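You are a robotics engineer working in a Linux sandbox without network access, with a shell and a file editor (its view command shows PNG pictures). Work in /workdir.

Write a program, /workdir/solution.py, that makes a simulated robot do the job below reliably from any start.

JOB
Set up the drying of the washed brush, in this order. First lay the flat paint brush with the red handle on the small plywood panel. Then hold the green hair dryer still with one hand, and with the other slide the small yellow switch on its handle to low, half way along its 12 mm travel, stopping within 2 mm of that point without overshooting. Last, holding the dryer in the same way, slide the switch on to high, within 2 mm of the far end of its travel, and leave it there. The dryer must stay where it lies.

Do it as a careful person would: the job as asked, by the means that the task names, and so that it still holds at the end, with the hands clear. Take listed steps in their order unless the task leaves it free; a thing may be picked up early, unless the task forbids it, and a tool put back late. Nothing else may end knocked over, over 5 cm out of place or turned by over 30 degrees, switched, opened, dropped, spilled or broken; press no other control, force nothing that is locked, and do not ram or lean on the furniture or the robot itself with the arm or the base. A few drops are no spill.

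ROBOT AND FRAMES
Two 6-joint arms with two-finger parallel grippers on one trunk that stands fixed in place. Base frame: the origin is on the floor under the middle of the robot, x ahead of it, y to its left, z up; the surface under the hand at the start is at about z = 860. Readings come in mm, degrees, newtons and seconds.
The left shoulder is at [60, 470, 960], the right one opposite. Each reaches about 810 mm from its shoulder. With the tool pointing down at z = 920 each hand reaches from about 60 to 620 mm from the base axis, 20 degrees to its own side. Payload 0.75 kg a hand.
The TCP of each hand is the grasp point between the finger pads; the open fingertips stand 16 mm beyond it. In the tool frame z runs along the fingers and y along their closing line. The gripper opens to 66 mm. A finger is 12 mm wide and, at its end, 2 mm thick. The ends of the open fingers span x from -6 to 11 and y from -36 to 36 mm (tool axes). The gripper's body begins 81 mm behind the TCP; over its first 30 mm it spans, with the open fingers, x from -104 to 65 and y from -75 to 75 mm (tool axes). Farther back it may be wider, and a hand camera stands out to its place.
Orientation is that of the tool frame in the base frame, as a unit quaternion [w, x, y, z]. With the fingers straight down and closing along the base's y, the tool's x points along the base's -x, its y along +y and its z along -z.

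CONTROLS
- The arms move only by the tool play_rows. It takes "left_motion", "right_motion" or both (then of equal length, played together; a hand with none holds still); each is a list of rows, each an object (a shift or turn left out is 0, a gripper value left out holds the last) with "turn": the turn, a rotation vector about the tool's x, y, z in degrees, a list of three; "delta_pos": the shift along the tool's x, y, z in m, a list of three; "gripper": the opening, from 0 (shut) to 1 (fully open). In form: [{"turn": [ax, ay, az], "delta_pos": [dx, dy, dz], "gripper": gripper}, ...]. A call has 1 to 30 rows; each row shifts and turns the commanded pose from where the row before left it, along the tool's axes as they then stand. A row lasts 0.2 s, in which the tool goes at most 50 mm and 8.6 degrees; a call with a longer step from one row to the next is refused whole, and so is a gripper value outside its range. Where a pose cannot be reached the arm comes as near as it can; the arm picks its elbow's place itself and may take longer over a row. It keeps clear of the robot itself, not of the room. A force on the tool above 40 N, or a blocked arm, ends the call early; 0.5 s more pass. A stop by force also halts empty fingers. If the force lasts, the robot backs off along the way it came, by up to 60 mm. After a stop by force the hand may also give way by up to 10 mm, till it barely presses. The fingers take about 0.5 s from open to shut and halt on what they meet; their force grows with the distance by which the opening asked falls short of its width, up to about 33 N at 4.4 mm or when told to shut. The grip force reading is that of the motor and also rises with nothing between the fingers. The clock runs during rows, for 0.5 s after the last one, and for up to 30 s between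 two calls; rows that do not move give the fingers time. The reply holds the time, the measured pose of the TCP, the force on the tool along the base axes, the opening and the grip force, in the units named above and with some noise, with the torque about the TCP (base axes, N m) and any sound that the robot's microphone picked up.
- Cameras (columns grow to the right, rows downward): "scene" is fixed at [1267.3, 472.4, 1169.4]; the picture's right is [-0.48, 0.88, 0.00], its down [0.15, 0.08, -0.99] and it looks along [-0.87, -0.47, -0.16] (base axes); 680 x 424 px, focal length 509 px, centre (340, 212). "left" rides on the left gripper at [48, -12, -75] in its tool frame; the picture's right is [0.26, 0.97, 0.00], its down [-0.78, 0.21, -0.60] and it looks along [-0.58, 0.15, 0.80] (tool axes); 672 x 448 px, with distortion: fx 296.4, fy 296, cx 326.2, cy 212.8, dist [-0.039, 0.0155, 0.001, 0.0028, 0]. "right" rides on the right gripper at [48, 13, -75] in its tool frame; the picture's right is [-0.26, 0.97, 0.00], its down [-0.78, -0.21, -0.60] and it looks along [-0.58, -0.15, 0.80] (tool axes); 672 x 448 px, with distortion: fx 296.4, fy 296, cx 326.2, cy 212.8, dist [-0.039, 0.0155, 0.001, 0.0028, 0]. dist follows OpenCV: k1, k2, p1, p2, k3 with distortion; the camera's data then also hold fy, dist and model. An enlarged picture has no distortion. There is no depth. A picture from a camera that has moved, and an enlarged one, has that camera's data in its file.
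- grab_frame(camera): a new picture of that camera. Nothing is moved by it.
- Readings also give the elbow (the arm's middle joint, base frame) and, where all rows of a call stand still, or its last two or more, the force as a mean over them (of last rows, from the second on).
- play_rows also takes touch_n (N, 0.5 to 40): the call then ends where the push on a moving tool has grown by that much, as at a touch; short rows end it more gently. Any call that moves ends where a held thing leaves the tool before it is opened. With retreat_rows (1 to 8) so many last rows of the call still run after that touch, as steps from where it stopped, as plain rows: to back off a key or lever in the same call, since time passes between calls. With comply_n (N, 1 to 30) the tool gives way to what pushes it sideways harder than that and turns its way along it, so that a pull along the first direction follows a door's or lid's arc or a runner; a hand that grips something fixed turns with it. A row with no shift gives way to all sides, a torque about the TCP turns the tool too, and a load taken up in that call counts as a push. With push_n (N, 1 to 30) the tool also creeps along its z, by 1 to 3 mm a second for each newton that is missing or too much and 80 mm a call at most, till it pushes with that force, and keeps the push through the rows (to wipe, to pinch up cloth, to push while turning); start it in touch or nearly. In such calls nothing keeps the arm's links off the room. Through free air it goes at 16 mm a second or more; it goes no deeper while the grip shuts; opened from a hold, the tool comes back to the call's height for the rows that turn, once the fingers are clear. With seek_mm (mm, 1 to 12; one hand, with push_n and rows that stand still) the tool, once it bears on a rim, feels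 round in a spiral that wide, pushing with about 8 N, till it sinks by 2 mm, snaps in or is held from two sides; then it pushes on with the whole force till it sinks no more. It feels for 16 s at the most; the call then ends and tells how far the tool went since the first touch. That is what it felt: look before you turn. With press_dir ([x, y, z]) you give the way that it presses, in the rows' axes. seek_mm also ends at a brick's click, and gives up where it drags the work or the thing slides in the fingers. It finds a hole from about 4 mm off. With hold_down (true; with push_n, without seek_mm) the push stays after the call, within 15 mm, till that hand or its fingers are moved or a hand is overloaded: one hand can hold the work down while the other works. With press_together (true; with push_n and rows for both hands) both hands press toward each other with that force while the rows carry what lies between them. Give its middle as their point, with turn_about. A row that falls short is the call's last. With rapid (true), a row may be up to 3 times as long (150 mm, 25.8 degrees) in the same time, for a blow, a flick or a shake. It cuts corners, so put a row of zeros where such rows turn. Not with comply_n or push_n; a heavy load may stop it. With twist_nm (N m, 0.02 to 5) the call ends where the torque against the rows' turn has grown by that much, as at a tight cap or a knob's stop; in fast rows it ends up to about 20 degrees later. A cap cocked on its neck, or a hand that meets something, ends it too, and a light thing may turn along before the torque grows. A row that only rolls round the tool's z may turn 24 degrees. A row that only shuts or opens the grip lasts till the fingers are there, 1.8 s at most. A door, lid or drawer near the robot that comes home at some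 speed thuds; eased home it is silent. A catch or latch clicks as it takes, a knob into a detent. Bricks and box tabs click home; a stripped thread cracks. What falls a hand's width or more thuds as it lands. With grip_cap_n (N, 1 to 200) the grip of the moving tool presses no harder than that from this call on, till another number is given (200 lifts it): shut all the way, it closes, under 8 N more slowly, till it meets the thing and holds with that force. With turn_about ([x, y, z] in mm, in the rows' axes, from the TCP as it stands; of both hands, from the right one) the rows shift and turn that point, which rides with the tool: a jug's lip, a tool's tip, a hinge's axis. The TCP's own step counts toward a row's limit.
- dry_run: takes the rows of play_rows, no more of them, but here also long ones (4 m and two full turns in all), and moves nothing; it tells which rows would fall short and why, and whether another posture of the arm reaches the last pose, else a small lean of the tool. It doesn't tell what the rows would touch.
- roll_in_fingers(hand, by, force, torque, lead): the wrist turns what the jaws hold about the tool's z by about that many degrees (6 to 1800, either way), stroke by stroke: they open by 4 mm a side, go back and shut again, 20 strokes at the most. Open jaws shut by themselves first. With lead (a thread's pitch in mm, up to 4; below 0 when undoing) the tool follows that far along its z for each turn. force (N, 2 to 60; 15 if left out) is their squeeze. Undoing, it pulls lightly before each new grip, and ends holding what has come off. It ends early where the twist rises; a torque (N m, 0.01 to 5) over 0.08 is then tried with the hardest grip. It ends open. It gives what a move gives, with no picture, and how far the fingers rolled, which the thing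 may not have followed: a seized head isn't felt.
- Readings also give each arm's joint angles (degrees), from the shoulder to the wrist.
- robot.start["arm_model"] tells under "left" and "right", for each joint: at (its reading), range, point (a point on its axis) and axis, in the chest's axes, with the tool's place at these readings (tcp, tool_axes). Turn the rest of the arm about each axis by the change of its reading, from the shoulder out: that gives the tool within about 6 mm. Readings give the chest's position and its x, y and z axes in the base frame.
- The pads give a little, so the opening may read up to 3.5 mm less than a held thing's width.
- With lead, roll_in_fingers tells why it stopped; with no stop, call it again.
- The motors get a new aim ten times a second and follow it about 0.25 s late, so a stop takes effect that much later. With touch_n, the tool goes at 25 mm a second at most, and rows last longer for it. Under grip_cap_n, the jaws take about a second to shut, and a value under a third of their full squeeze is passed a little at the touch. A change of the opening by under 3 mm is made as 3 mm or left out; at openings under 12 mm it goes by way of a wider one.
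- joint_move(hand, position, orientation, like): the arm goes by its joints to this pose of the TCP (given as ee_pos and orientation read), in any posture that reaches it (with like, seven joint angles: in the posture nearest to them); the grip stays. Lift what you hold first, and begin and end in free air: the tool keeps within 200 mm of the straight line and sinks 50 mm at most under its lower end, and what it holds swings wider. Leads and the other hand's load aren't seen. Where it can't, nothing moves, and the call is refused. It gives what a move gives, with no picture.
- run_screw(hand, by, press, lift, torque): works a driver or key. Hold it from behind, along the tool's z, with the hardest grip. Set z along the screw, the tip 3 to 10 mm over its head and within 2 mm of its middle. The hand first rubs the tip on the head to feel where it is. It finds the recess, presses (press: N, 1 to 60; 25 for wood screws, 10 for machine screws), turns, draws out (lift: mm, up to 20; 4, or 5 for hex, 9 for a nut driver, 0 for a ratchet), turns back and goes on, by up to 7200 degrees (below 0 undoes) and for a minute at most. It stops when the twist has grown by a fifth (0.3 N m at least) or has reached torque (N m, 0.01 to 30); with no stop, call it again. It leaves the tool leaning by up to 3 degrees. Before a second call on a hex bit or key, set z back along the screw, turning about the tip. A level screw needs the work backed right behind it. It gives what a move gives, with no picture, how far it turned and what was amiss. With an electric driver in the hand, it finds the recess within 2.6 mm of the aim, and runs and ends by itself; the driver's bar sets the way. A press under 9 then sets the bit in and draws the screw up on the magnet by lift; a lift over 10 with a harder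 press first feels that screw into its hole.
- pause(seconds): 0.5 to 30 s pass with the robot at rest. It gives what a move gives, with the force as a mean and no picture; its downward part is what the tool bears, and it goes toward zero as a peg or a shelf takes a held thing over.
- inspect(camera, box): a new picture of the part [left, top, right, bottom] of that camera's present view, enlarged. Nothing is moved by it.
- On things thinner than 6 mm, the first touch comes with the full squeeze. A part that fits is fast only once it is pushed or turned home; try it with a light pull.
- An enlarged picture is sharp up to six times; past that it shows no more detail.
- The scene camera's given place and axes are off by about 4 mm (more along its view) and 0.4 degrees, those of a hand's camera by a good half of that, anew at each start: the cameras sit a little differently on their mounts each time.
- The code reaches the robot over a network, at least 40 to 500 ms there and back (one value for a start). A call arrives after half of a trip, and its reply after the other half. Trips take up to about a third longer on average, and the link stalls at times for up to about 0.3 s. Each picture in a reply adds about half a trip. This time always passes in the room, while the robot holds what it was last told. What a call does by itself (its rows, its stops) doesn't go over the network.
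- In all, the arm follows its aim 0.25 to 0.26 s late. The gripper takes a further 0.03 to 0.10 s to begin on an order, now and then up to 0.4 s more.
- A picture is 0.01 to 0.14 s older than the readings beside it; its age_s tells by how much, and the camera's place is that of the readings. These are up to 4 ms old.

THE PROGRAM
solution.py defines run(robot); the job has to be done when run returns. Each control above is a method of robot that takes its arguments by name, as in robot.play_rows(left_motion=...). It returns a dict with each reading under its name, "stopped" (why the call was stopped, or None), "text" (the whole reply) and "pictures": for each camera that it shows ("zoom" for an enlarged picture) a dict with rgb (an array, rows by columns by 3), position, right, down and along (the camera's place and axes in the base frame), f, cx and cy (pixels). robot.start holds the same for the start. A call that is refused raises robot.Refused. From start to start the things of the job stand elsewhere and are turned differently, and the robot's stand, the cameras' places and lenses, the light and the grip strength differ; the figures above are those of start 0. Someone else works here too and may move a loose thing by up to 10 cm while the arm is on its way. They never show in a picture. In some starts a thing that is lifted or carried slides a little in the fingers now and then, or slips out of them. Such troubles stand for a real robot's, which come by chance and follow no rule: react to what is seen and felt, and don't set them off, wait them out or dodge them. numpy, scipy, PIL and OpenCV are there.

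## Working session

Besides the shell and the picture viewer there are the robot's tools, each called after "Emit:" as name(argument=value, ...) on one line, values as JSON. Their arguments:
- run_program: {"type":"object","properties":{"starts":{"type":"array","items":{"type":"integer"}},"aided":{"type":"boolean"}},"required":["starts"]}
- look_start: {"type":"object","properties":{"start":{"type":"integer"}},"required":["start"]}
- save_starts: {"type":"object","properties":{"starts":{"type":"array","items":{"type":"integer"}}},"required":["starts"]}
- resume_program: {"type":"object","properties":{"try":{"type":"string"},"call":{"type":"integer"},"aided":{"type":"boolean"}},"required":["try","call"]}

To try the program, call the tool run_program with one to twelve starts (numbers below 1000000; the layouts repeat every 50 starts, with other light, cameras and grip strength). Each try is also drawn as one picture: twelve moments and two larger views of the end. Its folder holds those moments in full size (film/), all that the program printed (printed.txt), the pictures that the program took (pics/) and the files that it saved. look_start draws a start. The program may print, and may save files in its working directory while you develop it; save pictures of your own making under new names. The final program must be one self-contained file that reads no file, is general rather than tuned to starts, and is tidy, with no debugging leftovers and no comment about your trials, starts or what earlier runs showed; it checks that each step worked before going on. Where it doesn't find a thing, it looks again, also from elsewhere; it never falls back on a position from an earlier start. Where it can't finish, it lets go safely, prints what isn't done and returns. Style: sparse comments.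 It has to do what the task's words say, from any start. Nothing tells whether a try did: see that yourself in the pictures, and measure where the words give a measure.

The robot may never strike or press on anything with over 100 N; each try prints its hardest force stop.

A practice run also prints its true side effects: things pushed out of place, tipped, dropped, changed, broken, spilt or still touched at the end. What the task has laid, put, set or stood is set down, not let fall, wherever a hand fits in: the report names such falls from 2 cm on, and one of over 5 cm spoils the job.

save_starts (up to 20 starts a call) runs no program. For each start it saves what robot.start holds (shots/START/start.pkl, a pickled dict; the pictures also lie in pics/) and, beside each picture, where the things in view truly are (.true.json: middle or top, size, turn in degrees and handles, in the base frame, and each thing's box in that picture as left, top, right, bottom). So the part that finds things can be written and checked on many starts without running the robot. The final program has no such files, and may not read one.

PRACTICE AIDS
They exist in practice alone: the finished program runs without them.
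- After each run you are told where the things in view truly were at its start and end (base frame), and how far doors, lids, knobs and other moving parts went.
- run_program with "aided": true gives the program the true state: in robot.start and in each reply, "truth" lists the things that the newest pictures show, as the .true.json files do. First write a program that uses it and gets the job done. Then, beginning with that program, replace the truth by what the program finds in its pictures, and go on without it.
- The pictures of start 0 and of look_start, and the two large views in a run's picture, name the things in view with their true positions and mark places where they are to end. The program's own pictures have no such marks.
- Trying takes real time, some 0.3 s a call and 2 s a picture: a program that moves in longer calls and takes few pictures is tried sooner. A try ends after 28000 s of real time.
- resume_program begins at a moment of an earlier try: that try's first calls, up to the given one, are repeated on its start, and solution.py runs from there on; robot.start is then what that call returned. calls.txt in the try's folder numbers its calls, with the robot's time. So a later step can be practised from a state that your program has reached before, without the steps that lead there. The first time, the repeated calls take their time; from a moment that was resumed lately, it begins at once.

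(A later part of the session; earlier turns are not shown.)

```bash
cd /workdir; cat src/c_vision.py
```

```text
# ---------------------------------------------------------------- pictures

def ramp(value, low, high):
    return np.clip((value - low) / (high - low), 0, 1).astype(np.float32)


def white_of(rgb):
    """The colour of the table's paper: the bright pixels, less those as yellow as the panel."""
    pixels = cv2.blur(rgb, (5, 5))[::3, ::3].reshape(-1, 3).astype(float) + 1
    pixels = pixels[(np.log(pixels[:, 1] / pixels[:, 2]) < 0.3) & (pixels.max(1) < 250)]
    return np.median(pixels[pixels[:, 1] >= np.percentile(pixels[:, 1], 75)], axis=0)


class View:
    """A picture without distortion, with its camera and a map of how well each pixel fits each colour."""

    def __init__(self, picture, white, camera=None):
        rgb, self.f, self.centre = picture['rgb'], picture['f'], np.array([picture['cx'], picture['cy']])
        if 'dist' in picture:
            lens = np.array([[self.f, 0, picture['cx']], [0, picture['fy'], picture['cy']], [0, 0, 1]])
            plain = np.array([[self.f, 0, picture['cx']], [0, self.f, picture['cy']], [0, 0, 1]])
            maps = cv2.initUndistortRectifyMap(lens, np.array(picture['dist'], float), None, plain, rgb.shape[1::-1], cv2.CV_32FC1)
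            rgb = cv2.remap(rgb, *maps, cv2.INTER_CUBIC, borderMode=cv2.BORDER_REPLICATE)
        axes = np.column_stack([picture['right'], picture['down'], picture['along']])
        self.camera = camera or Pose(picture['position'], Rotation.from_matrix(axes).as_matrix())
        self.size = np.array(rgb.shape[1::-1])
        self.sharp = cv2.GaussianBlur(rgb.astype(np.float32), (0, 0), 0.6)
        soft = cv2.GaussianBlur(rgb.astype(np.float32), (0, 0), 1.1) / white.astype(np.float32)
        r, g, b = cv2.split(np.log(soft + 0.03))
        self.light = soft[..., 1]
        green, lit = ramp(g - r, 0.01, 0.11), ramp(soft.max(2), 0.06, 0.12)
        red = ramp(r - g, 0.25, 0.65) * ramp(g - b, 0.45, 0.3)
        self.colour = {'green': green * lit, 'plate': 1 - green, 'yellow': ramp(g - b, 0.15, 0.55), 'red': red * lit,
                       'wood': ramp(g - b, 0.08, 0.28) * ramp(r - g, 0.04, 0.14) * lit * (1 - red),
                       'bristle': ramp(self.light, 0.5, 0.2), 'finger': ramp(self.light, 0.6, 0.3)}
        self.hidden = np.zeros(rgb.shape[:2], np.uint8)

    def project(self, points):
        local = self.camera.inv(points)
        return local[..., :2] / np.maximum(local[..., 2:], 1) * self.f + self.centre

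    def on_plane(self, uv, z):
        ray = self.camera.R @ np.r_[(uv - self.centre) / self.f, 1]
        return self.camera.p + ray * (z - self.camera.p[2]) / min(ray[2], -1e-3)

    def hull(self, points):
        points = points[self.camera.inv(points)[:, 2] > 8]
        if len(points) < 3:
            return points[:0], np.zeros((0, 2))
        uv = self.project(points)
        order = cv2.convexHull(uv.astype(np.float32), returnPoints=False)[:, 0]
        return points[order], uv[order]

    def paint(self, clouds, scale=1.0):
        mask = np.zeros((self.size[::-1] * scale).astype(int), np.uint8)
        for points in clouds:
            uv = self.hull(points)[1]
            if len(uv) > 2:
                cv2.fillConvexPoly(mask, np.clip(uv * scale * 8, -2e5, 2e5).astype(np.int32), 1, shift=3)
        return mask

    def hide(self, clouds, margin):
        self.hidden |= cv2.dilate(self.paint(clouds), np.ones((2 * margin + 1,) * 2, np.uint8))

    def hide_balls(self, balls):
        for (u, v), depth, r in zip(self.project(balls[:, :3]), self.camera.inv(balls[:, :3])[:, 2], balls[:, 3]):
            if depth > r + 10:
                cv2.circle(self.hidden, (int(u), int(v)), int(self.f * (r + 3) / depth), 1, -1)

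    def box(self, points, margin):
        uv = self.project(points)
        low, high = uv.min(0), uv.max(0)
        size = self.size * np.clip(max((high - low + 2 * margin) / self.size), 1 / 6, 1)
        corner = np.clip((low + high - size) / 2, 0, self.size - size)
        return [int(v) for v in (*corner, *(corner + size))]


def sample(image, uv):
    uv = uv.astype(np.float32)
    return cv2.remap(image, uv[..., 0], uv[..., 1], cv2.INTER_LINEAR, borderMode=cv2.BORDER_REPLICATE)


def within(polygon, uv):
    if len(polygon) < 3:
        return np.zeros(len(uv), bool)
    edge, rel = np.roll(polygon, -1, 0) - polygon, uv[:, None] - polygon
    return (edge[:, 0] * rel[..., 1] - edge[:, 1] * rel[..., 0] >= 0).all(1)


def placed(shape, pose, slide=0.0):
    return [pose(points + slide * Y * (colour == 'yellow')) for colour, _, points in shape]


def outline(view, shape, pose, slide):
    """Per part, the points of its outline that ought to show, and the outline's normals in the picture."""
    hulls = [view.hull(points) for points in placed(shape, pose, slide)]
    for k, ((colour, layer, _), (corners, uv)) in enumerate(zip(shape, hulls)):
        if colour not in view.colour or len(uv) < 3:
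            continue
        edge = np.roll(uv, -1, 0) - uv
        length = np.linalg.norm(edge, axis=1) + 1e-9
        ends = np.cumsum(length)
        at = np.arange(0, ends[-1], np.clip(ends[-1] / 80, 2, 8))
        i = np.searchsorted(ends, at, 'right')
        share = (1 - (ends[i] - at) / length[i])[:, None]
        depth = view.camera.inv(corners)[:, 2:]
        j = (i + 1) % len(uv)
        share = share * depth[i] / (share * depth[i] + (1 - share) * depth[j])
        points = corners[i] + share * (corners[j] - corners[i])
        normals = np.c_[edge[i, 1], -edge[i, 0]] / length[i, None]
        pixels = view.project(points)
        keep = ((pixels > 4) & (pixels < view.size - 5)).all(1)
        keep[keep] = view.hidden[tuple(pixels[keep].round().astype(int).T[::-1])] == 0
        for m, (_, other_layer, _) in enumerate(shape):
            if m != k and (other_layer >= layer or shape[m][0] == colour):
                keep[keep] = ~within(hulls[m][1], (pixels + 1.5 * normals)[keep])
        if keep.any():
            yield colour, points[keep], normals[keep]


def find_edges(view, colour, pixels, normals, reach):
    """How far along each normal the colour ends, and whether it does."""
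    steps = np.arange(-reach - 5, reach + 5.01, 0.5)
    lines = pixels[:, None] + steps[:, None] * normals[:, None]
    total = np.cumsum(sample(view.colour[colour], lines), axis=1)
    fall = (2 * total[:, 8:-8] - total[:, :-16] - total[:, 16:]) / 8
    best = np.argmax(fall * (1 - 0.3 * (steps[8:-8] / (reach + 1)) ** 2), axis=1)
    rows = np.arange(len(pixels))[:, None]
    near = best[:, None] + 8 + np.arange(-3, 6)
    contrast = np.linalg.norm(np.gradient(sample(view.sharp, lines), axis=1), axis=2)[rows, near]
    weight = np.maximum(contrast - 0.7 * contrast.max(1, keepdims=True), 0) + 1e-9
    offset = (steps[near] * weight).sum(1) / weight.sum(1)
    covered = sample(view.hidden, (pixels + offset[:, None] * normals)[:, None])[:, 0]
    return offset, (fall[rows[:, 0], best] > 0.4) & (covered == 0)


class Fit:
    """Fits a shape's pose, and the slide of its switch, to the edges in one or more views."""

    def __init__(self, views, shape, pose, prior, reaches, slide=0.0):
        self.pose, self.slide = pose, slide
        for reach in reaches:
            self.match(views, shape, reach)
            for _ in range(3):
                self.step(prior, reach)
        self.match(views, shape, reaches[-1])

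    def match(self, views, shape, reach):
        self.pairs, hits = [], {}
        for view in views:
            for colour, points, normals in outline(view, shape, self.pose, self.slide):
                pixels, per_mm = view.project(points), view.f / view.camera.inv(points)[:, 2].mean()
                offset, found = find_edges(view, colour, pixels, normals, int(np.clip(reach * per_mm, 2, 90)))
                hits.setdefault(colour, []).extend(found & (abs(offset) < 1.5 + 0.01 * math.sqrt(view.f) * per_mm ** 0.5 + 0.15 * per_mm))
                sliding = Y * (colour == 'yellow')
                own = self.pose.inv(points[found]) - self.slide * sliding
                self.pairs.append((view, own, sliding, normals[found], (pixels + offset[:, None] * normals)[found], per_mm,
                                   {'bristle': 0.8, 'red': 0.3, 'green': 0.2, 'wood': 0.4}.get(colour, 0.08)))
        self.count = {colour: int(np.sum(hit)) for colour, hit in hits.items()}
        self.share = {colour: float(np.mean(hit)) for colour, hit in hits.items()}

    def moved(self, x):
        return self.pose.twisted(x[:6]), self.slide + x[6]

    def step(self, prior, reach):
        def errors(x):
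            pose, slide = self.moved(x)
            misses = [((view.project(pose(own + slide * sliding)) - seen) * normals).sum(1) / math.hypot(0.5, rough * per_mm, 0.15 * reach * per_mm)
                      for view, own, sliding, normals, seen, per_mm, rough in self.pairs]
            return np.concatenate(misses + [prior(pose)])

        now = errors(np.zeros(7))
        slope = np.column_stack([(errors(0.01 * e) - now) / 0.01 for e in np.eye(7)])
        n = sum(len(pair[1]) for pair in self.pairs)
        weight = np.ones(len(now))
        weight[:n] = 0.3 / (1 + (now[:n] / 2) ** 2) ** 2
        normal = slope.T @ (slope * weight[:, None]) + np.eye(7) * 0.002
        self.pose, self.slide = self.moved(-np.linalg.solve(normal, slope.T @ (weight * now)))

    def shows(self, colour, count, share=0.6):
        return self.count.get(colour, 0) >= count and self.share[colour] >= share


class Thing:
    """A thing that lies on the table: its shape, main colour, and the height, slope and rocks at which it rests."""

    def __init__(self, name, shape, colour, height, slope=0.0, rocks=(0.0,)):
        self.name, self.shape, self.colour, self.height, self.slope, self.rocks = name, shape, colour, height, slope, rocks
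        corners = np.vstack([points for _, _, points in shape])
        self.middle = (corners.min(0) + corners.max(0)) / 2
        self.pose = self.mark = None

    def lying(self, x, y, yaw, rock=None):
        rock = np.mean(self.rocks) if rock is None else rock
        return Pose((x, y, TABLE + self.height), rot(Z, yaw) @ rot(X, self.slope) @ rot(Y, -rock))

    def rock(self, pose):
        return min(self.rocks, key=lambda rock: abs(math.sin(math.radians(rock)) - pose.R[2, 0]))

    def resting(self, pose, like=None):
        """The pose of rest that is nearest to the given one, rocked like it or like another."""
        return self.lying(*pose.p[:2], heading(pose.R[:, 1]) - 90, self.rock(like or pose))

    def prior(self, tilt, height):
        def errors(pose):
            off = to_vector(self.lying(0, 0, pose.yaw).R.T @ pose.R)
            return [off[0] / tilt, off[1] / math.hypot(tilt, np.std(self.rocks)), (pose.p[2] - TABLE - self.height) / height]
        return errors

    def guesses(self, view):
        """Rough poses, best first, from the overlap of the shape with patches of its colour."""
        mask = ((view.colour[self.colour] > 0.6) & (view.hidden == 0)).astype(np.uint8)
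        mask = cv2.morphologyEx(mask, cv2.MORPH_OPEN, np.ones((3, 3), np.uint8))
        count, labels, stats, centres = cv2.connectedComponentsWithStats(cv2.dilate(mask, np.ones((7, 7), np.uint8)))
        clouds = [points[::max(1, len(points) // 50) | 1] for colour, _, points in self.shape if colour == self.colour]
        middle = np.vstack(clouds).mean(0)
        spots = {k: view.on_plane(centres[k], self.lying(0, 0, 0)(middle)[2]) for k in range(1, count) if stats[k, 4] > 120}
        spots = {k: p for k, p in spots.items() if 120 < p[0] < 900 and abs(p[1]) < 850}
        mask = mask * np.isin(labels, list(spots))
        seen = cv2.resize(mask.astype(np.float32), None, fx=0.5, fy=0.5, interpolation=cv2.INTER_AREA)
        clear = view.hidden[::2, ::2] == 0

        def overlap(x):
            pose = self.lying(x[0], x[1], x[2])
            pose = pose.shifted(-(pose.R @ middle) * [1, 1, 0])
            drawn = (view.paint([pose(points) for points in clouds], 0.5) > 0) & clear
            both = seen[drawn].sum()
            return both / (seen.sum() + drawn.sum() - both + 1), pose

        def climb(x):
            best = overlap(x)
            for size in (24, 12, 6, 3):
                for _ in range(6):
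                    steps = [sign * size * e for e in np.diag([1, 1, 0.7]) for sign in (1, -1)]
                    trial, step = max(((overlap(x + step), step) for step in steps), key=lambda t: t[0][0])
                    if trial[0] <= best[0]:
                        break
                    best, x = trial, x + step
            return best

        found = sorted((climb(np.array([*spots[k][:2], yaw])) for k in sorted(spots, key=lambda k: -stats[k, 4])[:2]
                        for yaw in range(0, 360, 45)), key=lambda f: -f[0])
        if spots and self.pose:
            found.insert(0, climb(np.array([*self.pose(middle)[:2], self.pose.yaw])))
        least = max([0.2] + [0.7 * score for score, _ in found])
        found = [pose for score, pose in found if score > least]
        return [pose for i, pose in enumerate(found) if all(pose.gap(other)[1] > 15 for other in found[:i])][:4]

    def find(self, view, tilt, height):
        fits = [Fit([view], self.shape, pose, self.prior(tilt, height), (12, 8, 5, 3, 2)) for pose in self.guesses(view)]
        fits = [fit for fit in fits if fit.shows(self.colour, 25, 0.45)]
        return max(fits, key=lambda fit: sum(fit.count.values()), default=None)


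def near(pose, mm, degrees):
    return lambda other: np.r_[(other.p - pose.p) / mm, to_vector(pose.R.T @ other.R) / degrees]
```

```bash
cd /workdir; cat src/d_arm.py
```

```text
# ---------------------------------------------------------------- arms

UPPER_ARM, FOREARM, HAND = math.hypot(60, 300), 300.0, 200.0
ELBOW_OFFSET = math.degrees(math.atan2(60, 300))
LOWEST, HIGHEST = np.array([-170, -100, 22, -170, -100, -170]), np.array([170, 69, 170, 170, 122, 170])
OPEN = 66.0
DOWN = rot(X, 180)
FINGER_BALLS = 8
STILL = {'delta_pos': [0, 0, 0]}


class Link:
    """The robot, with its newest readings."""

    def __init__(self, robot):
        self.robot, self.last = robot, robot.start

    def call(self, name, **arguments):
        try:
            reply = getattr(self.robot, name)(**arguments)
        except self.robot.Refused as refusal:
            raise Failed(f'{name} was refused: {refusal}')
        if 'left_ee_pos' in reply:
            self.last = reply
        return reply

    def picture(self, camera, box=None):
        if box is None:
            return self.call('grab_frame', camera=camera)['pictures'][camera]
        return self.call('inspect', camera=camera, box=box)['pictures']['zoom']


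class Arm:
    """Poses and joints are true ones: the readings plus joint offsets that are learnt from what the camera sees."""

    def __init__(self, link, name):
        self.link, self.name = link, name
        self.side = 1 if name == 'left' else -1
        self.shoulder = np.array(link.last['chest position']) + [60, 470 * self.side, 0]
        self.offsets, self.doubt = np.zeros(6), np.diag([1.3, 1.2, 1.5, 3, 2.2, 2]) ** 2
        self.aim = self.reading
        picture = link.last['pictures'][name]
        self.white = white_of(picture['rgb'])
        self.wide = View(picture, self.white)
        self.lens = self.reading.inv @ self.wide.camera
        self.backdrop, self.calibrated = 0 * picture['rgb'], False
        self.calibrate(picture)
        self.other = None
        self.held = None

    def read(self, key):
        return self.link.last[f'{self.name}_{key}']

    @property
    def reading(self):
        return Pose(self.read('ee_pos'), Rotation.from_quat(np.roll(self.read('orientation'), -1)).as_matrix())

    @property
    def joints(self):
        return np.delete(self.read('joint angles'), 2) * [-self.side, 1, 1, -self.side, 1, -self.side] + self.offsets

    @property
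    def pose(self):
        return self.tool(self.joints) @ self.tool(self.joints - self.offsets).inv @ self.reading

    @property
    def width(self):
        return self.read('gripper_width')

    def links(self, q):
        base = rot(Z, q[0])
        elbow = self.shoulder + UPPER_ARM * (base @ rot(Y, q[1] + ELBOW_OFFSET))[:, 2]
        forearm = base @ rot(Y, q[1] + q[2])
        wrist = elbow + FOREARM * forearm[:, 2]
        R = forearm @ rot(Z, q[3]) @ rot(Y, q[4]) @ rot(Z, q[5])
        return elbow, wrist, Pose(wrist + HAND * R[:, 2], R)

    def tool(self, q):
        return self.links(q)[2]

    def balls(self, q=None, width=None, held=None):
        """The arm's balls, the fingers' first, and those of the brush if its pose in the hand is given."""
        elbow, wrist, tool = self.links(self.joints if q is None else q)
        half = (self.width if width is None else width) / 2
        own = [(x, side * (half + y), z, r) for x, y, z, r in ((3.5, 1.5, 11, 6), (3, 5, -3, 9), (2, 9, -22, 14), (2, 15, -50, 22))
               for side in (1, -1)] + [(54, -12 * self.side, -84, 21)]
        forearm = np.c_[np.linspace(wrist, elbow, 6)[1:], np.full(5, 38)]
        load = [moved_balls(tool @ held, BRUSH_BALLS)] if held else []
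        return np.vstack([moved_balls(tool, np.vstack([own, HAND_BALLS])), forearm] + load)

    def solve(self, pose, roll=0.0):
        """Joint angles for a pose with the elbow up and the forearm's roll near the given one; None out of reach."""
        w = pose.back(HAND).p - self.shoulder
        d = np.linalg.norm(w)
        if not 100 < d < UPPER_ARM + FOREARM:
            return None
        lean = math.degrees(math.atan2(math.hypot(w[0], w[1]), w[2]))
        a = math.degrees(math.acos((UPPER_ARM ** 2 + d * d - FOREARM ** 2) / (2 * UPPER_ARM * d)))
        b = math.degrees(math.acos((FOREARM ** 2 + d * d - UPPER_ARM ** 2) / (2 * FOREARM * d)))
        M = (rot(Z, heading(w)) @ rot(Y, lean + b)).T @ pose.R
        wrist = [heading(M[:2, 2]), math.degrees(math.acos(min(1, max(-1, M[2, 2])))), heading((-M[2, 0], M[2, 1]))]
        if abs(wrap(wrist[0] - roll)) > 120:
            wrist = [wrap(wrist[0] + 180), -wrist[1], wrap(wrist[2] + 180)]
        return np.array([heading(w), lean - a - ELBOW_OFFSET, a + b + ELBOW_OFFSET, *wrist])

    def postures(self, poses):
        """Joint angles for poses that follow one another; None unless all are within reach and limits."""
        found = []
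        for pose in poses:
            q = self.solve(pose, found[-1][3] if found else 0)
            if q is None or (q - self.offsets < LOWEST).any() or (q - self.offsets > HIGHEST).any():
                return None
            if found and abs(q - found[-1]).max() > 60:
                return None
            found.append(q)
        return found

    def strain(self, q):
        """Grows near the joints' ends, with the arm stretched out and with the wrist straight."""
        return float(np.maximum([40 - q[2], q[1] - 60, 25 - abs(q[4]), q[4] - 112, abs(q[5]) - 160], 0).sum()) / 10

    def learn(self, seen, true, doubts):
        """Refines the joint offsets from a thing that was seen at one pose and lies at another; gives the corrected sight."""
        q, held = self.joints, self.pose.inv @ seen
        slope = np.column_stack([seen.twist(self.tool(q + 0.1 * e) @ self.tool(q).inv @ seen) / 0.1 for e in np.eye(6)])
        self.doubt = self.doubt + 0.3 ** 2 * np.eye(6)
        gain = self.doubt @ slope.T @ np.linalg.inv(slope @ self.doubt @ slope.T + np.diag(doubts) ** 2)
        self.offsets = self.offsets + gain @ seen.twist(true)
        self.doubt = self.doubt - gain @ slope @ self.doubt
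        return self.pose @ held

    def play(self, poses):
        """Leads the commanded pose through poses that are given as they would be read."""
        for i in range(0, len(poses), 30):
            part = poses[i:i + 30]
            steps = [a.inv @ b for a, b in zip([self.aim] + part, part)]
            rows = [{'delta_pos': list(step.p / 1000), 'turn': list(to_vector(step.R))} for step in steps]
            stopped = self.link.call('play_rows', **{self.name + '_motion': rows})['stopped']
            self.aim = self.reading if stopped else part[-1]
            if stopped:
                raise Failed(f'the {self.name} arm was stopped: {stopped}')

    def swing(self, postures):
        q0, path = self.solve(self.aim, self.joints[3]), []
        if q0 is None:
            q0 = self.joints - self.offsets
        for q1 in np.array(postures) - self.offsets:
            for n in itertools.count(1):
                part = [path[-1] if path else self.aim] + [self.tool(q) for q in np.linspace(q0, q1, n + 1)[1:]]
                if n > 90 or all(np.less(a.gap(b), (30, 8)).all() for a, b in zip(part, part[1:])):
                    break
            q0, path = q1, path + part[1:]
        self.play(path + path[-1:])

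    def nudge(self, shift, turn=(0, 0, 0), pace=15):
        by = np.r_[shift, turn]
        n = math.ceil(max(np.linalg.norm(shift) / pace, np.linalg.norm(turn) / 4, 1))
        self.play([self.aim.twisted(by * k / n) for k in range(1, n + 1)])

    def steer(self, joints, miss):
        """Turns only the given joints, by what should bring miss(pose) to zero."""
        q, pose, axes = self.joints, self.pose, np.eye(6)[joints]

        def change(by):
            return self.tool(q).inv @ self.tool(q + by)

        slope = np.column_stack([(miss(pose @ change(0.1 * axis)) - miss(pose)) / 0.1 for axis in axes])
        turns = np.linalg.solve(slope.T @ slope + 0.2 * np.eye(len(axes)), -slope.T @ miss(pose))
        self.play([self.aim @ change(turns @ axes)])

    def settle(self, goal, mm=1.5, tries=15):
        """Adds to the command what the tool lacks of the goal; at last without the shoulder, which moves in jerks."""
        for _ in range(tries):
            miss = self.pose.twist(goal)
            far, turned = self.pose.gap(goal)
            if far < mm and turned < 2.5:
                return
            if far < 4.5 and turned < 2.5:
                self.steer([0, 2, 3, 4, 5], lambda pose: pose.twist(goal) * [1, 1, 1, 0.5, 0.5, 0.5])
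            else:
                self.nudge(0.8 * miss[:3], 0.8 * miss[3:])
        if np.linalg.norm(self.pose.p - goal.p) > mm + 3:
            raise Failed(f'the {self.name} hand does not get to its place')

    def lower(self, goal, force, beyond):
        """Comes down from some way above the goal till the push has grown by the force; tells whether it did."""
        free, before = [], self.pose.p[2]
        for _ in range(50):
            miss, push = self.pose.twist(goal), self.read('force')[2]
            moving, before = before - self.pose.p[2] > 1, self.pose.p[2]
            if moving:
                free.append(push)
            if push > 28 or (miss[2] > -14 and free and push > np.median(free[-4:]) + force):
                return True
            if miss[2] > beyond:
                break
            miss *= 0.6 * moving * np.array([1, 1, 0, 1, 1, 1])
            self.nudge(miss[:3] - np.clip((before - goal.p[2] - 6) / 3, 2, 8) * Z, miss[3:])
        return False

    def jaws(self, mm, force=200):
        rows = [{'gripper': mm / OPEN}, STILL, STILL, STILL]
        self.link.call('play_rows', **{self.name + '_motion': rows}, grip_cap_n=force)

    def see(self, around=None):
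        """The hand camera's view, enlarged on some points if these are given."""
        box = None
        if around is not None:
            self.wide.camera = self.pose @ self.lens
            box = self.wide.box(around, 6)
        picture = self.link.picture(self.name, box)
        if box is None:
            self.calibrate(picture)
        view = View(picture, self.white, self.pose @ self.lens)
        view.hide(placed(fingers(self.width, 62), self.pose), int(1 + view.f / 100))
        view.hide_balls(self.other.balls())
        return view

    def calibrate(self, picture):
        """Finds how the camera sits on its mount from the open fingertips, against the brightest of all backgrounds."""
        if self.calibrated or self.width < OPEN - 0.5:
            return
        self.backdrop = np.maximum(self.backdrop, picture['rgb'])
        view = View({**picture, 'rgb': self.backdrop}, self.white, self.lens)
        pose = Pose()
        for reaches in ((8, 5, 3), (2, 1, 1)):
            view.hidden = view.paint(placed(fingers(OPEN, 62, 22), pose))
            fit = Fit([view], fingers(OPEN), pose, near(Pose(), 4, 0.05), reaches)
            pose = fit.pose
        if fit.shows('finger', 30, 0.5):
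            self.lens = self.lens.shifted(-pose.p)
        self.calibrated = fit.shows('finger', 60, 0.9)
```

```bash
cd /workdir; cat src/e_room.py
```

```text
# ---------------------------------------------------------------- finding things and moving among them

class Robot:
    def __init__(self, robot):
        self.link = Link(robot)
        self.left, self.right = Arm(self.link, 'left'), Arm(self.link, 'right')
        self.left.other, self.right.other = self.right, self.left
        self.white = white_of(robot.start['pictures']['scene']['rgb'])
        self.brush = Thing('brush', BRUSH, 'red', 8)
        self.panel = Thing('panel', PANEL, 'wood', 18)
        self.dryer = Thing('dryer', DRYER, 'green', 45.8, DRYER_SLOPE, (0.3, 8.4))

    def room(self, balls, touching=()):
        """The least gap between an arm's balls and the room; the fingers may touch what is named."""
        gaps = {'table': balls[:, 2] - balls[:, 3] - TABLE,
                'far corner': box_gaps(balls, Pose(), (560, 390, 0), (2000, 2000, TABLE + 200))}
        if self.dryer.pose:
            gaps['dryer'] = ball_gaps(balls, moved_balls(self.dryer.pose, DRYER_BALLS))
        if self.panel.pose:
            gaps['panel'] = box_gaps(balls, self.panel.pose, (-125, -100, -18), (125, 100, 17))
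        return min(gap[FINGER_BALLS * (name in touching):].min() for name, gap in gaps.items())

    def go(self, arm, goal):
        """Swings to a posture, raising the arm on the way as far as it takes to keep clear."""
        others = arm.other.balls(held=arm.other.held)

        def gap(q):
            balls = arm.balls(q, held=arm.held)
            return min(self.room(balls), ball_gaps(balls, others).min())

        start, routes = arm.joints, []
        ends = gap(start), gap(goal)
        for first, last in sorted(itertools.product((0, 4, 8, 14, 22, 32), repeat=2), key=sum):
            route = [start, start - first * np.eye(6)[1], goal - last * np.eye(6)[1], goal]
            path = np.vstack([np.linspace(a, b, 2 + int(abs(a - b).max() / 5)) for a, b in zip(route, route[1:])])
            away = [abs(path - end).max(1) for end in (start, goal)]
            need = np.minimum(35, np.minimum(ends[0] + 1.5 * away[0], ends[1] + 1.5 * away[1]))
            routes.append((min(gap(q) - least for q, least in zip(path, need)), route))
            if routes[-1][0] > -2:
                break
        spare, route = max(routes, key=lambda r: r[0])
        if spare < -20:
            raise Failed(f'there is no clear way for the {arm.name} arm')
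        arm.swing([q for q, before in zip(route[1:], route) if (q != before).any()])

    def park(self, arm):
        goal = arm.solve(Pose((330, 470 * arm.side, TABLE + 240), rot(Y, 180)))
        if abs(arm.joints - goal)[:5].max() > 8:
            self.go(arm, np.r_[goal[:5], np.clip(arm.joints[5], -160, 160)])

    def calibrate(self, arm):
        """Rolls the hand on till both fingertips have shown against the bright table."""
        for roll in (30, -60, 90, -120, 150):
            if not arm.calibrated:
                self.go(arm, arm.joints + roll * np.eye(6)[5])
                arm.see()

    def withdraw(self, arm, opening=True):
        """Opens the hand and, if it is near anything, draws it back."""
        if opening and arm.width < OPEN - 1:
            arm.jaws(OPEN)
        balls = arm.balls()
        if min(self.room(balls), ball_gaps(balls, arm.other.balls(held=arm.other.held)).min()) < 60:
            arm.nudge(-45 * arm.pose.R[:, 2] + 25 * Z)

    def hover(self, arm, point, distance, tried=()):
        """Brings the point into the part of the hand camera's picture that the fingers leave free."""
        ray, others, options = unit(arm.lens.R @ [0, -0.33, 1]), arm.other.balls(), []
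        for lean, yaw in itertools.product((-20, 0, 15, 30, 45, 60), range(0, 360, 30)):
            R = rot(Z, heading(point - arm.shoulder)) @ rot(Y, -lean) @ rot(Z, yaw) @ DOWN
            for q in arm.postures([Pose(point - R @ (arm.lens.p + distance * ray), R)]) or ():
                balls = arm.balls(q)
                if min(self.room(balls), ball_gaps(balls, others).min()) > 40 and all((R @ ray) @ way < 0.94 for way in tried):
                    options.append((arm.strain(q) + 6 * (R @ ray)[2] + abs(q - arm.joints).max() / 150, q, R @ ray))
        if not options:
            raise Failed(f'the {arm.name} hand has no view of {point.round()}')
        _, q, way = min(options, key=lambda option: option[0])
        self.go(arm, q)
        return way

    def overview(self):
        view = View(self.link.picture('scene'), self.white)
        for arm in (self.left, self.right):
            view.hide_balls(arm.balls())
        return view

    def spot(self, thing, view=None):
        """Finds a thing roughly: by the scene camera, or else by searching the table with the hands."""
        view = view or self.overview()
        fit = thing.find(view, 1, 6)
        thing.mark = fit and self.mark(view, thing, fit)
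        for arm, y in itertools.product((self.right, self.left), (-50, 150, 350, 550)):
            if fit is None and not arm.held:
                self.park(arm.other)
                self.hover(arm, np.array([470, y * arm.side, TABLE]), 380)
                fit = thing.find(arm.see(), 4, 20)
        if fit is None:
            raise Failed(f'the {thing.name} is not to be seen')
        thing.pose = thing.resting(fit.pose)

    def mark(self, view, thing, fit):
        return view.on_plane(view.project(fit.pose.p), TABLE + thing.height)

    def has_moved(self, thing):
        """Asks the scene camera whether a thing has moved since it last saw it, and follows it if so."""
        view = self.overview()
        fit = thing.find(view, 1, 6)
        if fit is None or thing.mark is None:
            return False
        shift = self.mark(view, thing, fit) - thing.mark
        if np.linalg.norm(shift) < 12:
            return False
        thing.pose, thing.mark = thing.resting(Pose(thing.pose.p + shift, fit.pose.R)), thing.mark + shift
        return True

    def look_at(self, arm, thing, distance):
        """Finds a thing with a hand camera, if need be from several sides."""
        tried = []
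        for _ in range(3):
            tried.append(self.hover(arm, thing.pose(thing.middle), distance, tried))
            fit = thing.find(arm.see(), 4, 20)
            if fit:
                return fit
            self.spot(thing)
        raise Failed(f'the {arm.name} hand does not see the {thing.name}')

    def survey(self, arm, thing, distance):
        """Finds where a thing rests, which also shows how the hand is tilted."""
        seen = self.look_at(arm, thing, distance).pose
        seen = arm.learn(seen, thing.resting(seen, thing.pose), (99, 99, 2.5, 0.7, 0.7, 99))
        thing.pose = thing.resting(seen, thing.pose)

    def look_round(self):
        view = self.overview()
        for thing in (self.dryer, self.panel, self.brush):
            self.spot(thing, view)
        for arm in (self.left, self.right):
            self.calibrate(arm)
        for arm, thing, distance in ((self.left, self.panel, 380), (self.right, self.dryer, 280)):
            self.park(arm.other)
            self.survey(arm, thing, distance)

    def track(self, arm, thing, seen, mm, degrees):
        """Refines the pose at which the hand sees a thing."""
        view, shifts = arm.see(), np.array([0 * X, X, -X, Y, -Y]) * 1.5 * mm
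        fits = [Fit([view], thing.shape, seen @ Pose(shift), near(seen, mm, degrees), (1.5 * mm, mm, 4, 2.5, 1.5)) for shift in shifts]
        fit = max(fits, key=lambda fit: sum(fit.count.values()) - fit.pose.gap(seen)[0] / mm)
        if not fit.shows(thing.colour, 15):
            raise Failed(f'the {thing.name} is not where the {arm.name} hand saw it')
        return fit.pose
```

```bash
cd /workdir; cat src/f_brush.py src/h_main.py
```

```text
# ---------------------------------------------------------------- the brush

ENDS = {'handle': (-76, 0, 28.5), 'ferrule': (36, 180, 50.5)}  # place along the brush, the camera's heading, width
LEANS = (25, 18, 32, 10, 2, -10)


def brush_grip(end, lean):
    """The tool in the brush's frame, leaning away from the other end, with its fingertips level with the underside."""
    x, facing, _ = ENDS[end]
    R = rot(Z, facing) @ rot(Y, -lean) @ DOWN
    return Pose((x, 0, 5 * abs(R[2, 0]) - 8) - R @ (3.7, 0, 16), R)


def way_in(grip):
    """Two poses from which the camera sees the middle of the brush, and the grip itself."""
    return [grip @ Pose((25, 0, -90)), grip @ Pose((10, 0, -30)), grip]


class BrushJob:
    def __init__(self, robot):
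        self.robot, self.brush, self.panel = robot, robot.brush, robot.panel
        self.left, self.right = robot.left, robot.right
        self.end, self.laid = None, False

    def run(self):
        robot = self.robot
        for _ in range(10):
            try:
                if self.right.held:
                    self.hand_over()
                if self.left.held:
                    self.set_down()
                self.laid = self.is_laid()
                if self.laid:
                    return
                self.pick()
            except Failed as trouble:
                print(f'Brush: {trouble}.')
                self.recover()
        raise Failed('the brush could not be brought to the panel')

    def recover(self):
        for arm in (self.left, self.right):
            if arm.held and arm.width < 8:
                arm.held = None
            if not arm.held:
                self.robot.withdraw(arm)

    def give_up(self):
        """Puts a brush that is still held back where it lay, and takes the hands away."""
        for arm in (self.left, self.right):
            with contextlib.suppress(Failed):
                if arm.held:
                    goal = self.brush.pose @ arm.held.inv
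                    for q in arm.postures([goal.shifted(45 * Z)]) or ():
                        self.robot.go(arm, q)
                    arm.lower(arm.pose.shifted((goal.p - arm.pose.p) * Z), 6, 15)
            arm.held = None
            with contextlib.suppress(Failed):
                self.robot.withdraw(arm)
                self.robot.park(arm)

    def is_laid(self):
        """Looks where the brush is, and if that is on the panel, looks closely."""
        robot = self.robot
        robot.spot(self.brush)
        if np.linalg.norm(self.brush.pose.p - self.panel.pose.p) > 160:
            return False
        robot.park(self.right)
        robot.survey(self.left, self.panel, 380)
        self.brush.pose = self.brush.resting(self.panel.pose)
        lies = self.panel.pose.inv @ robot.look_at(self.left, self.brush, 300).pose
        self.brush.pose = self.panel.pose @ lies
        corners = lies([(-105, 0, 0), (105, 22, 0), (105, -22, 0)])
        return (abs(corners - (0, 0, 8)) < (128, 103, 14)).all()

    def grips(self, arm, seen):
        """Ways to take the brush, best first."""
        options = []
        for end, lean, turn in itertools.product(ENDS, LEANS, (0, -8, 8)):
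            grip = brush_grip(end, lean).twisted([0, 0, 0, 0, 0, turn])
            postures = arm.postures(way_in(seen @ grip))
            if postures:
                gap = min(self.robot.room(arm.balls(q, ENDS[end][2] + 20), ('table', 'panel')) for q in postures)
                cost = (max(map(arm.strain, postures)) + abs(lean - 22) / 8 + abs(turn) / 3 + max(0, 30 - gap) / 6
                        + (end == 'ferrule'))
                if gap > 6:
                    options.append((cost, end, grip, postures[0]))
        return sorted(options, key=lambda option: option[0])

    def pick(self):
        robot = self.robot
        arm = self.left if self.grips(self.left, self.brush.pose) else self.right
        robot.park(arm.other)
        seen = self.brush.pose = robot.look_at(arm, self.brush, 260).pose
        for _, end, grip, start in self.grips(arm, seen):
            if self.placings(grip.inv) if arm is self.left else self.meeting(end, grip.inv):
                break
        else:
            raise Failed(f'the {arm.name} hand has no way to take the brush')
        robot.go(arm, start)
        for pose in way_in(grip)[:2]:
            arm.settle(seen @ pose, 3)
            seen = robot.track(arm, self.brush, seen, 5, 1.5)
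        arm.jaws(min(OPEN, ENDS[end][2] + 20))
        arm.settle((seen @ grip).shifted(28 * Z), 2.5)
        if arm.lower(seen @ grip, 6, 6):
            arm.nudge(6 * Z)
        self.take(arm, end, seen)
        arm.nudge(40 * Z, pace=10)
        self.check(arm)

    def take(self, arm, end, seen):
        arm.jaws(0)
        if not -6 < arm.width - ENDS[end][2] < 3:
            raise Failed(f'the {arm.name} hand has missed the {end}')
        self.end, arm.held = end, arm.pose.inv @ seen

    def check(self, arm):
        if arm.width < 8:
            raise Failed(f'the brush has slipped out of the {arm.name} hand')

    def meeting(self, end, held):
        """The lowest place at which the left hand can take the other end: postures of both arms, and that grip."""
        robot, left, right = self.robot, self.left, self.right
        other = next(name for name in ENDS if name != end)
        for z in range(45, 160, 15):
            options = []
            for x, y, turn in itertools.product((380, 430, 480), (-60, 0, 60, 120), (-20, 0, 20)):
                brush = Pose((x, y, TABLE + z), rot(Z, 90 + ENDS[end][1] + turn))
                giving = right.postures([brush @ held.inv, (brush @ held.inv).back(60)])
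                if not giving or robot.room(right.balls(giving[0], OPEN, held)) < 25:
                    continue
                for lean in (22, 28, 34):
                    grip = brush_grip(other, lean)
                    taking = left.postures(way_in(brush @ grip))
                    if taking:
                        balls = np.vstack([left.balls(q, OPEN) for q in taking])
                        apart = ball_gaps(balls, right.balls(giving[0], OPEN)).min()
                        if robot.room(balls) > 25 and apart > 22:
                            cost = max(map(left.strain, taking)) + max(map(right.strain, giving)) + max(0, 40 - apart) / 6
                            options.append((cost + lean / 12 + abs(x - 430) / 100, giving[0], taking[0], other, grip))
            best = min(options, key=lambda option: option[0], default=None)
            if best and best[0] < 3 + z / 40:
                break
        return best and best[1:]

    def hand_over(self):
        robot, left, right = self.robot, self.left, self.right
        plan = self.meeting(self.end, right.held)
        if plan is None:
            raise Failed('there is no place for the hands to meet')
        giving, taking, end, grip = plan
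        robot.go(right, giving)
        right.settle(right.tool(giving), 5)
        self.check(right)
        robot.go(left, taking)
        seen = robot.track(left, self.brush, right.pose @ right.held, 12, 4)
        for pose in way_in(grip)[:2]:
            left.settle(seen @ pose, 3)
            seen = robot.track(left, self.brush, seen, 5, 2)
        self.check(right)
        left.settle((seen @ grip).back(-2))
        self.take(left, end, seen)
        right.held = None
        robot.withdraw(right)
        robot.park(right)
        self.check(left)

    def placings(self, held):
        """Poses of the left hand that lay the brush in the middle of the panel, best first."""
        options = []
        for facing, turn in itertools.product((0, 180), range(-36, 37, 12)):
            goal = self.panel.pose @ Pose(8 * Z, rot(Z, facing + turn)) @ held.inv
            postures = self.left.postures([goal.shifted(45 * Z), goal, goal.back(70)])
            if postures:
                gap = min(self.robot.room(self.left.balls(q, OPEN), ('panel',)) for q in postures)
                if gap > 8:
                    cost = max(map(self.left.strain, postures)) + abs(turn) / 20 + max(0, 35 - gap) / 6
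                    options.append((cost + abs(postures[0] - self.left.joints).max() / 150, goal, postures[0]))
        return sorted(options, key=lambda option: option[0])

    def set_down(self):
        robot, arm = self.robot, self.left
        for _ in range(3):
            options = self.placings(arm.held)
            if not options:
                raise Failed('the left hand cannot reach the panel')
            _, goal, start = options[0]
            robot.go(arm, start)
            self.check(arm)
            if not robot.has_moved(self.panel):
                break
        arm.settle(goal.shifted(40 * Z), 5)
        arm.lower(goal, 6, 15)
        arm.nudge(4 * Z)
        arm.held = None
        robot.withdraw(arm)
        robot.park(arm)


# ---------------------------------------------------------------- the job

def attempt(step, times=3):
    for left in reversed(range(times)):
        try:
            return step()
        except Failed:
            if not left:
                raise


def run(robot):
    robot = Robot(robot)
    brush, switch = BrushJob(robot), SwitchJob(robot)
    try:
        attempt(robot.look_round)
        brush.run()
        switch.run()
        print(f'Done: the brush lies on the panel and the switch is at {switch.slide:.1f} mm.')
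    except Failed as trouble:
        brush.give_up()
        steps = {'the brush on the panel': brush.laid, 'the switch to low': switch.was_low, 'the switch to high': False}
        print(f'Stopped, as {trouble}. Not done: {", ".join(step for step, done in steps.items() if not done)}.')
```

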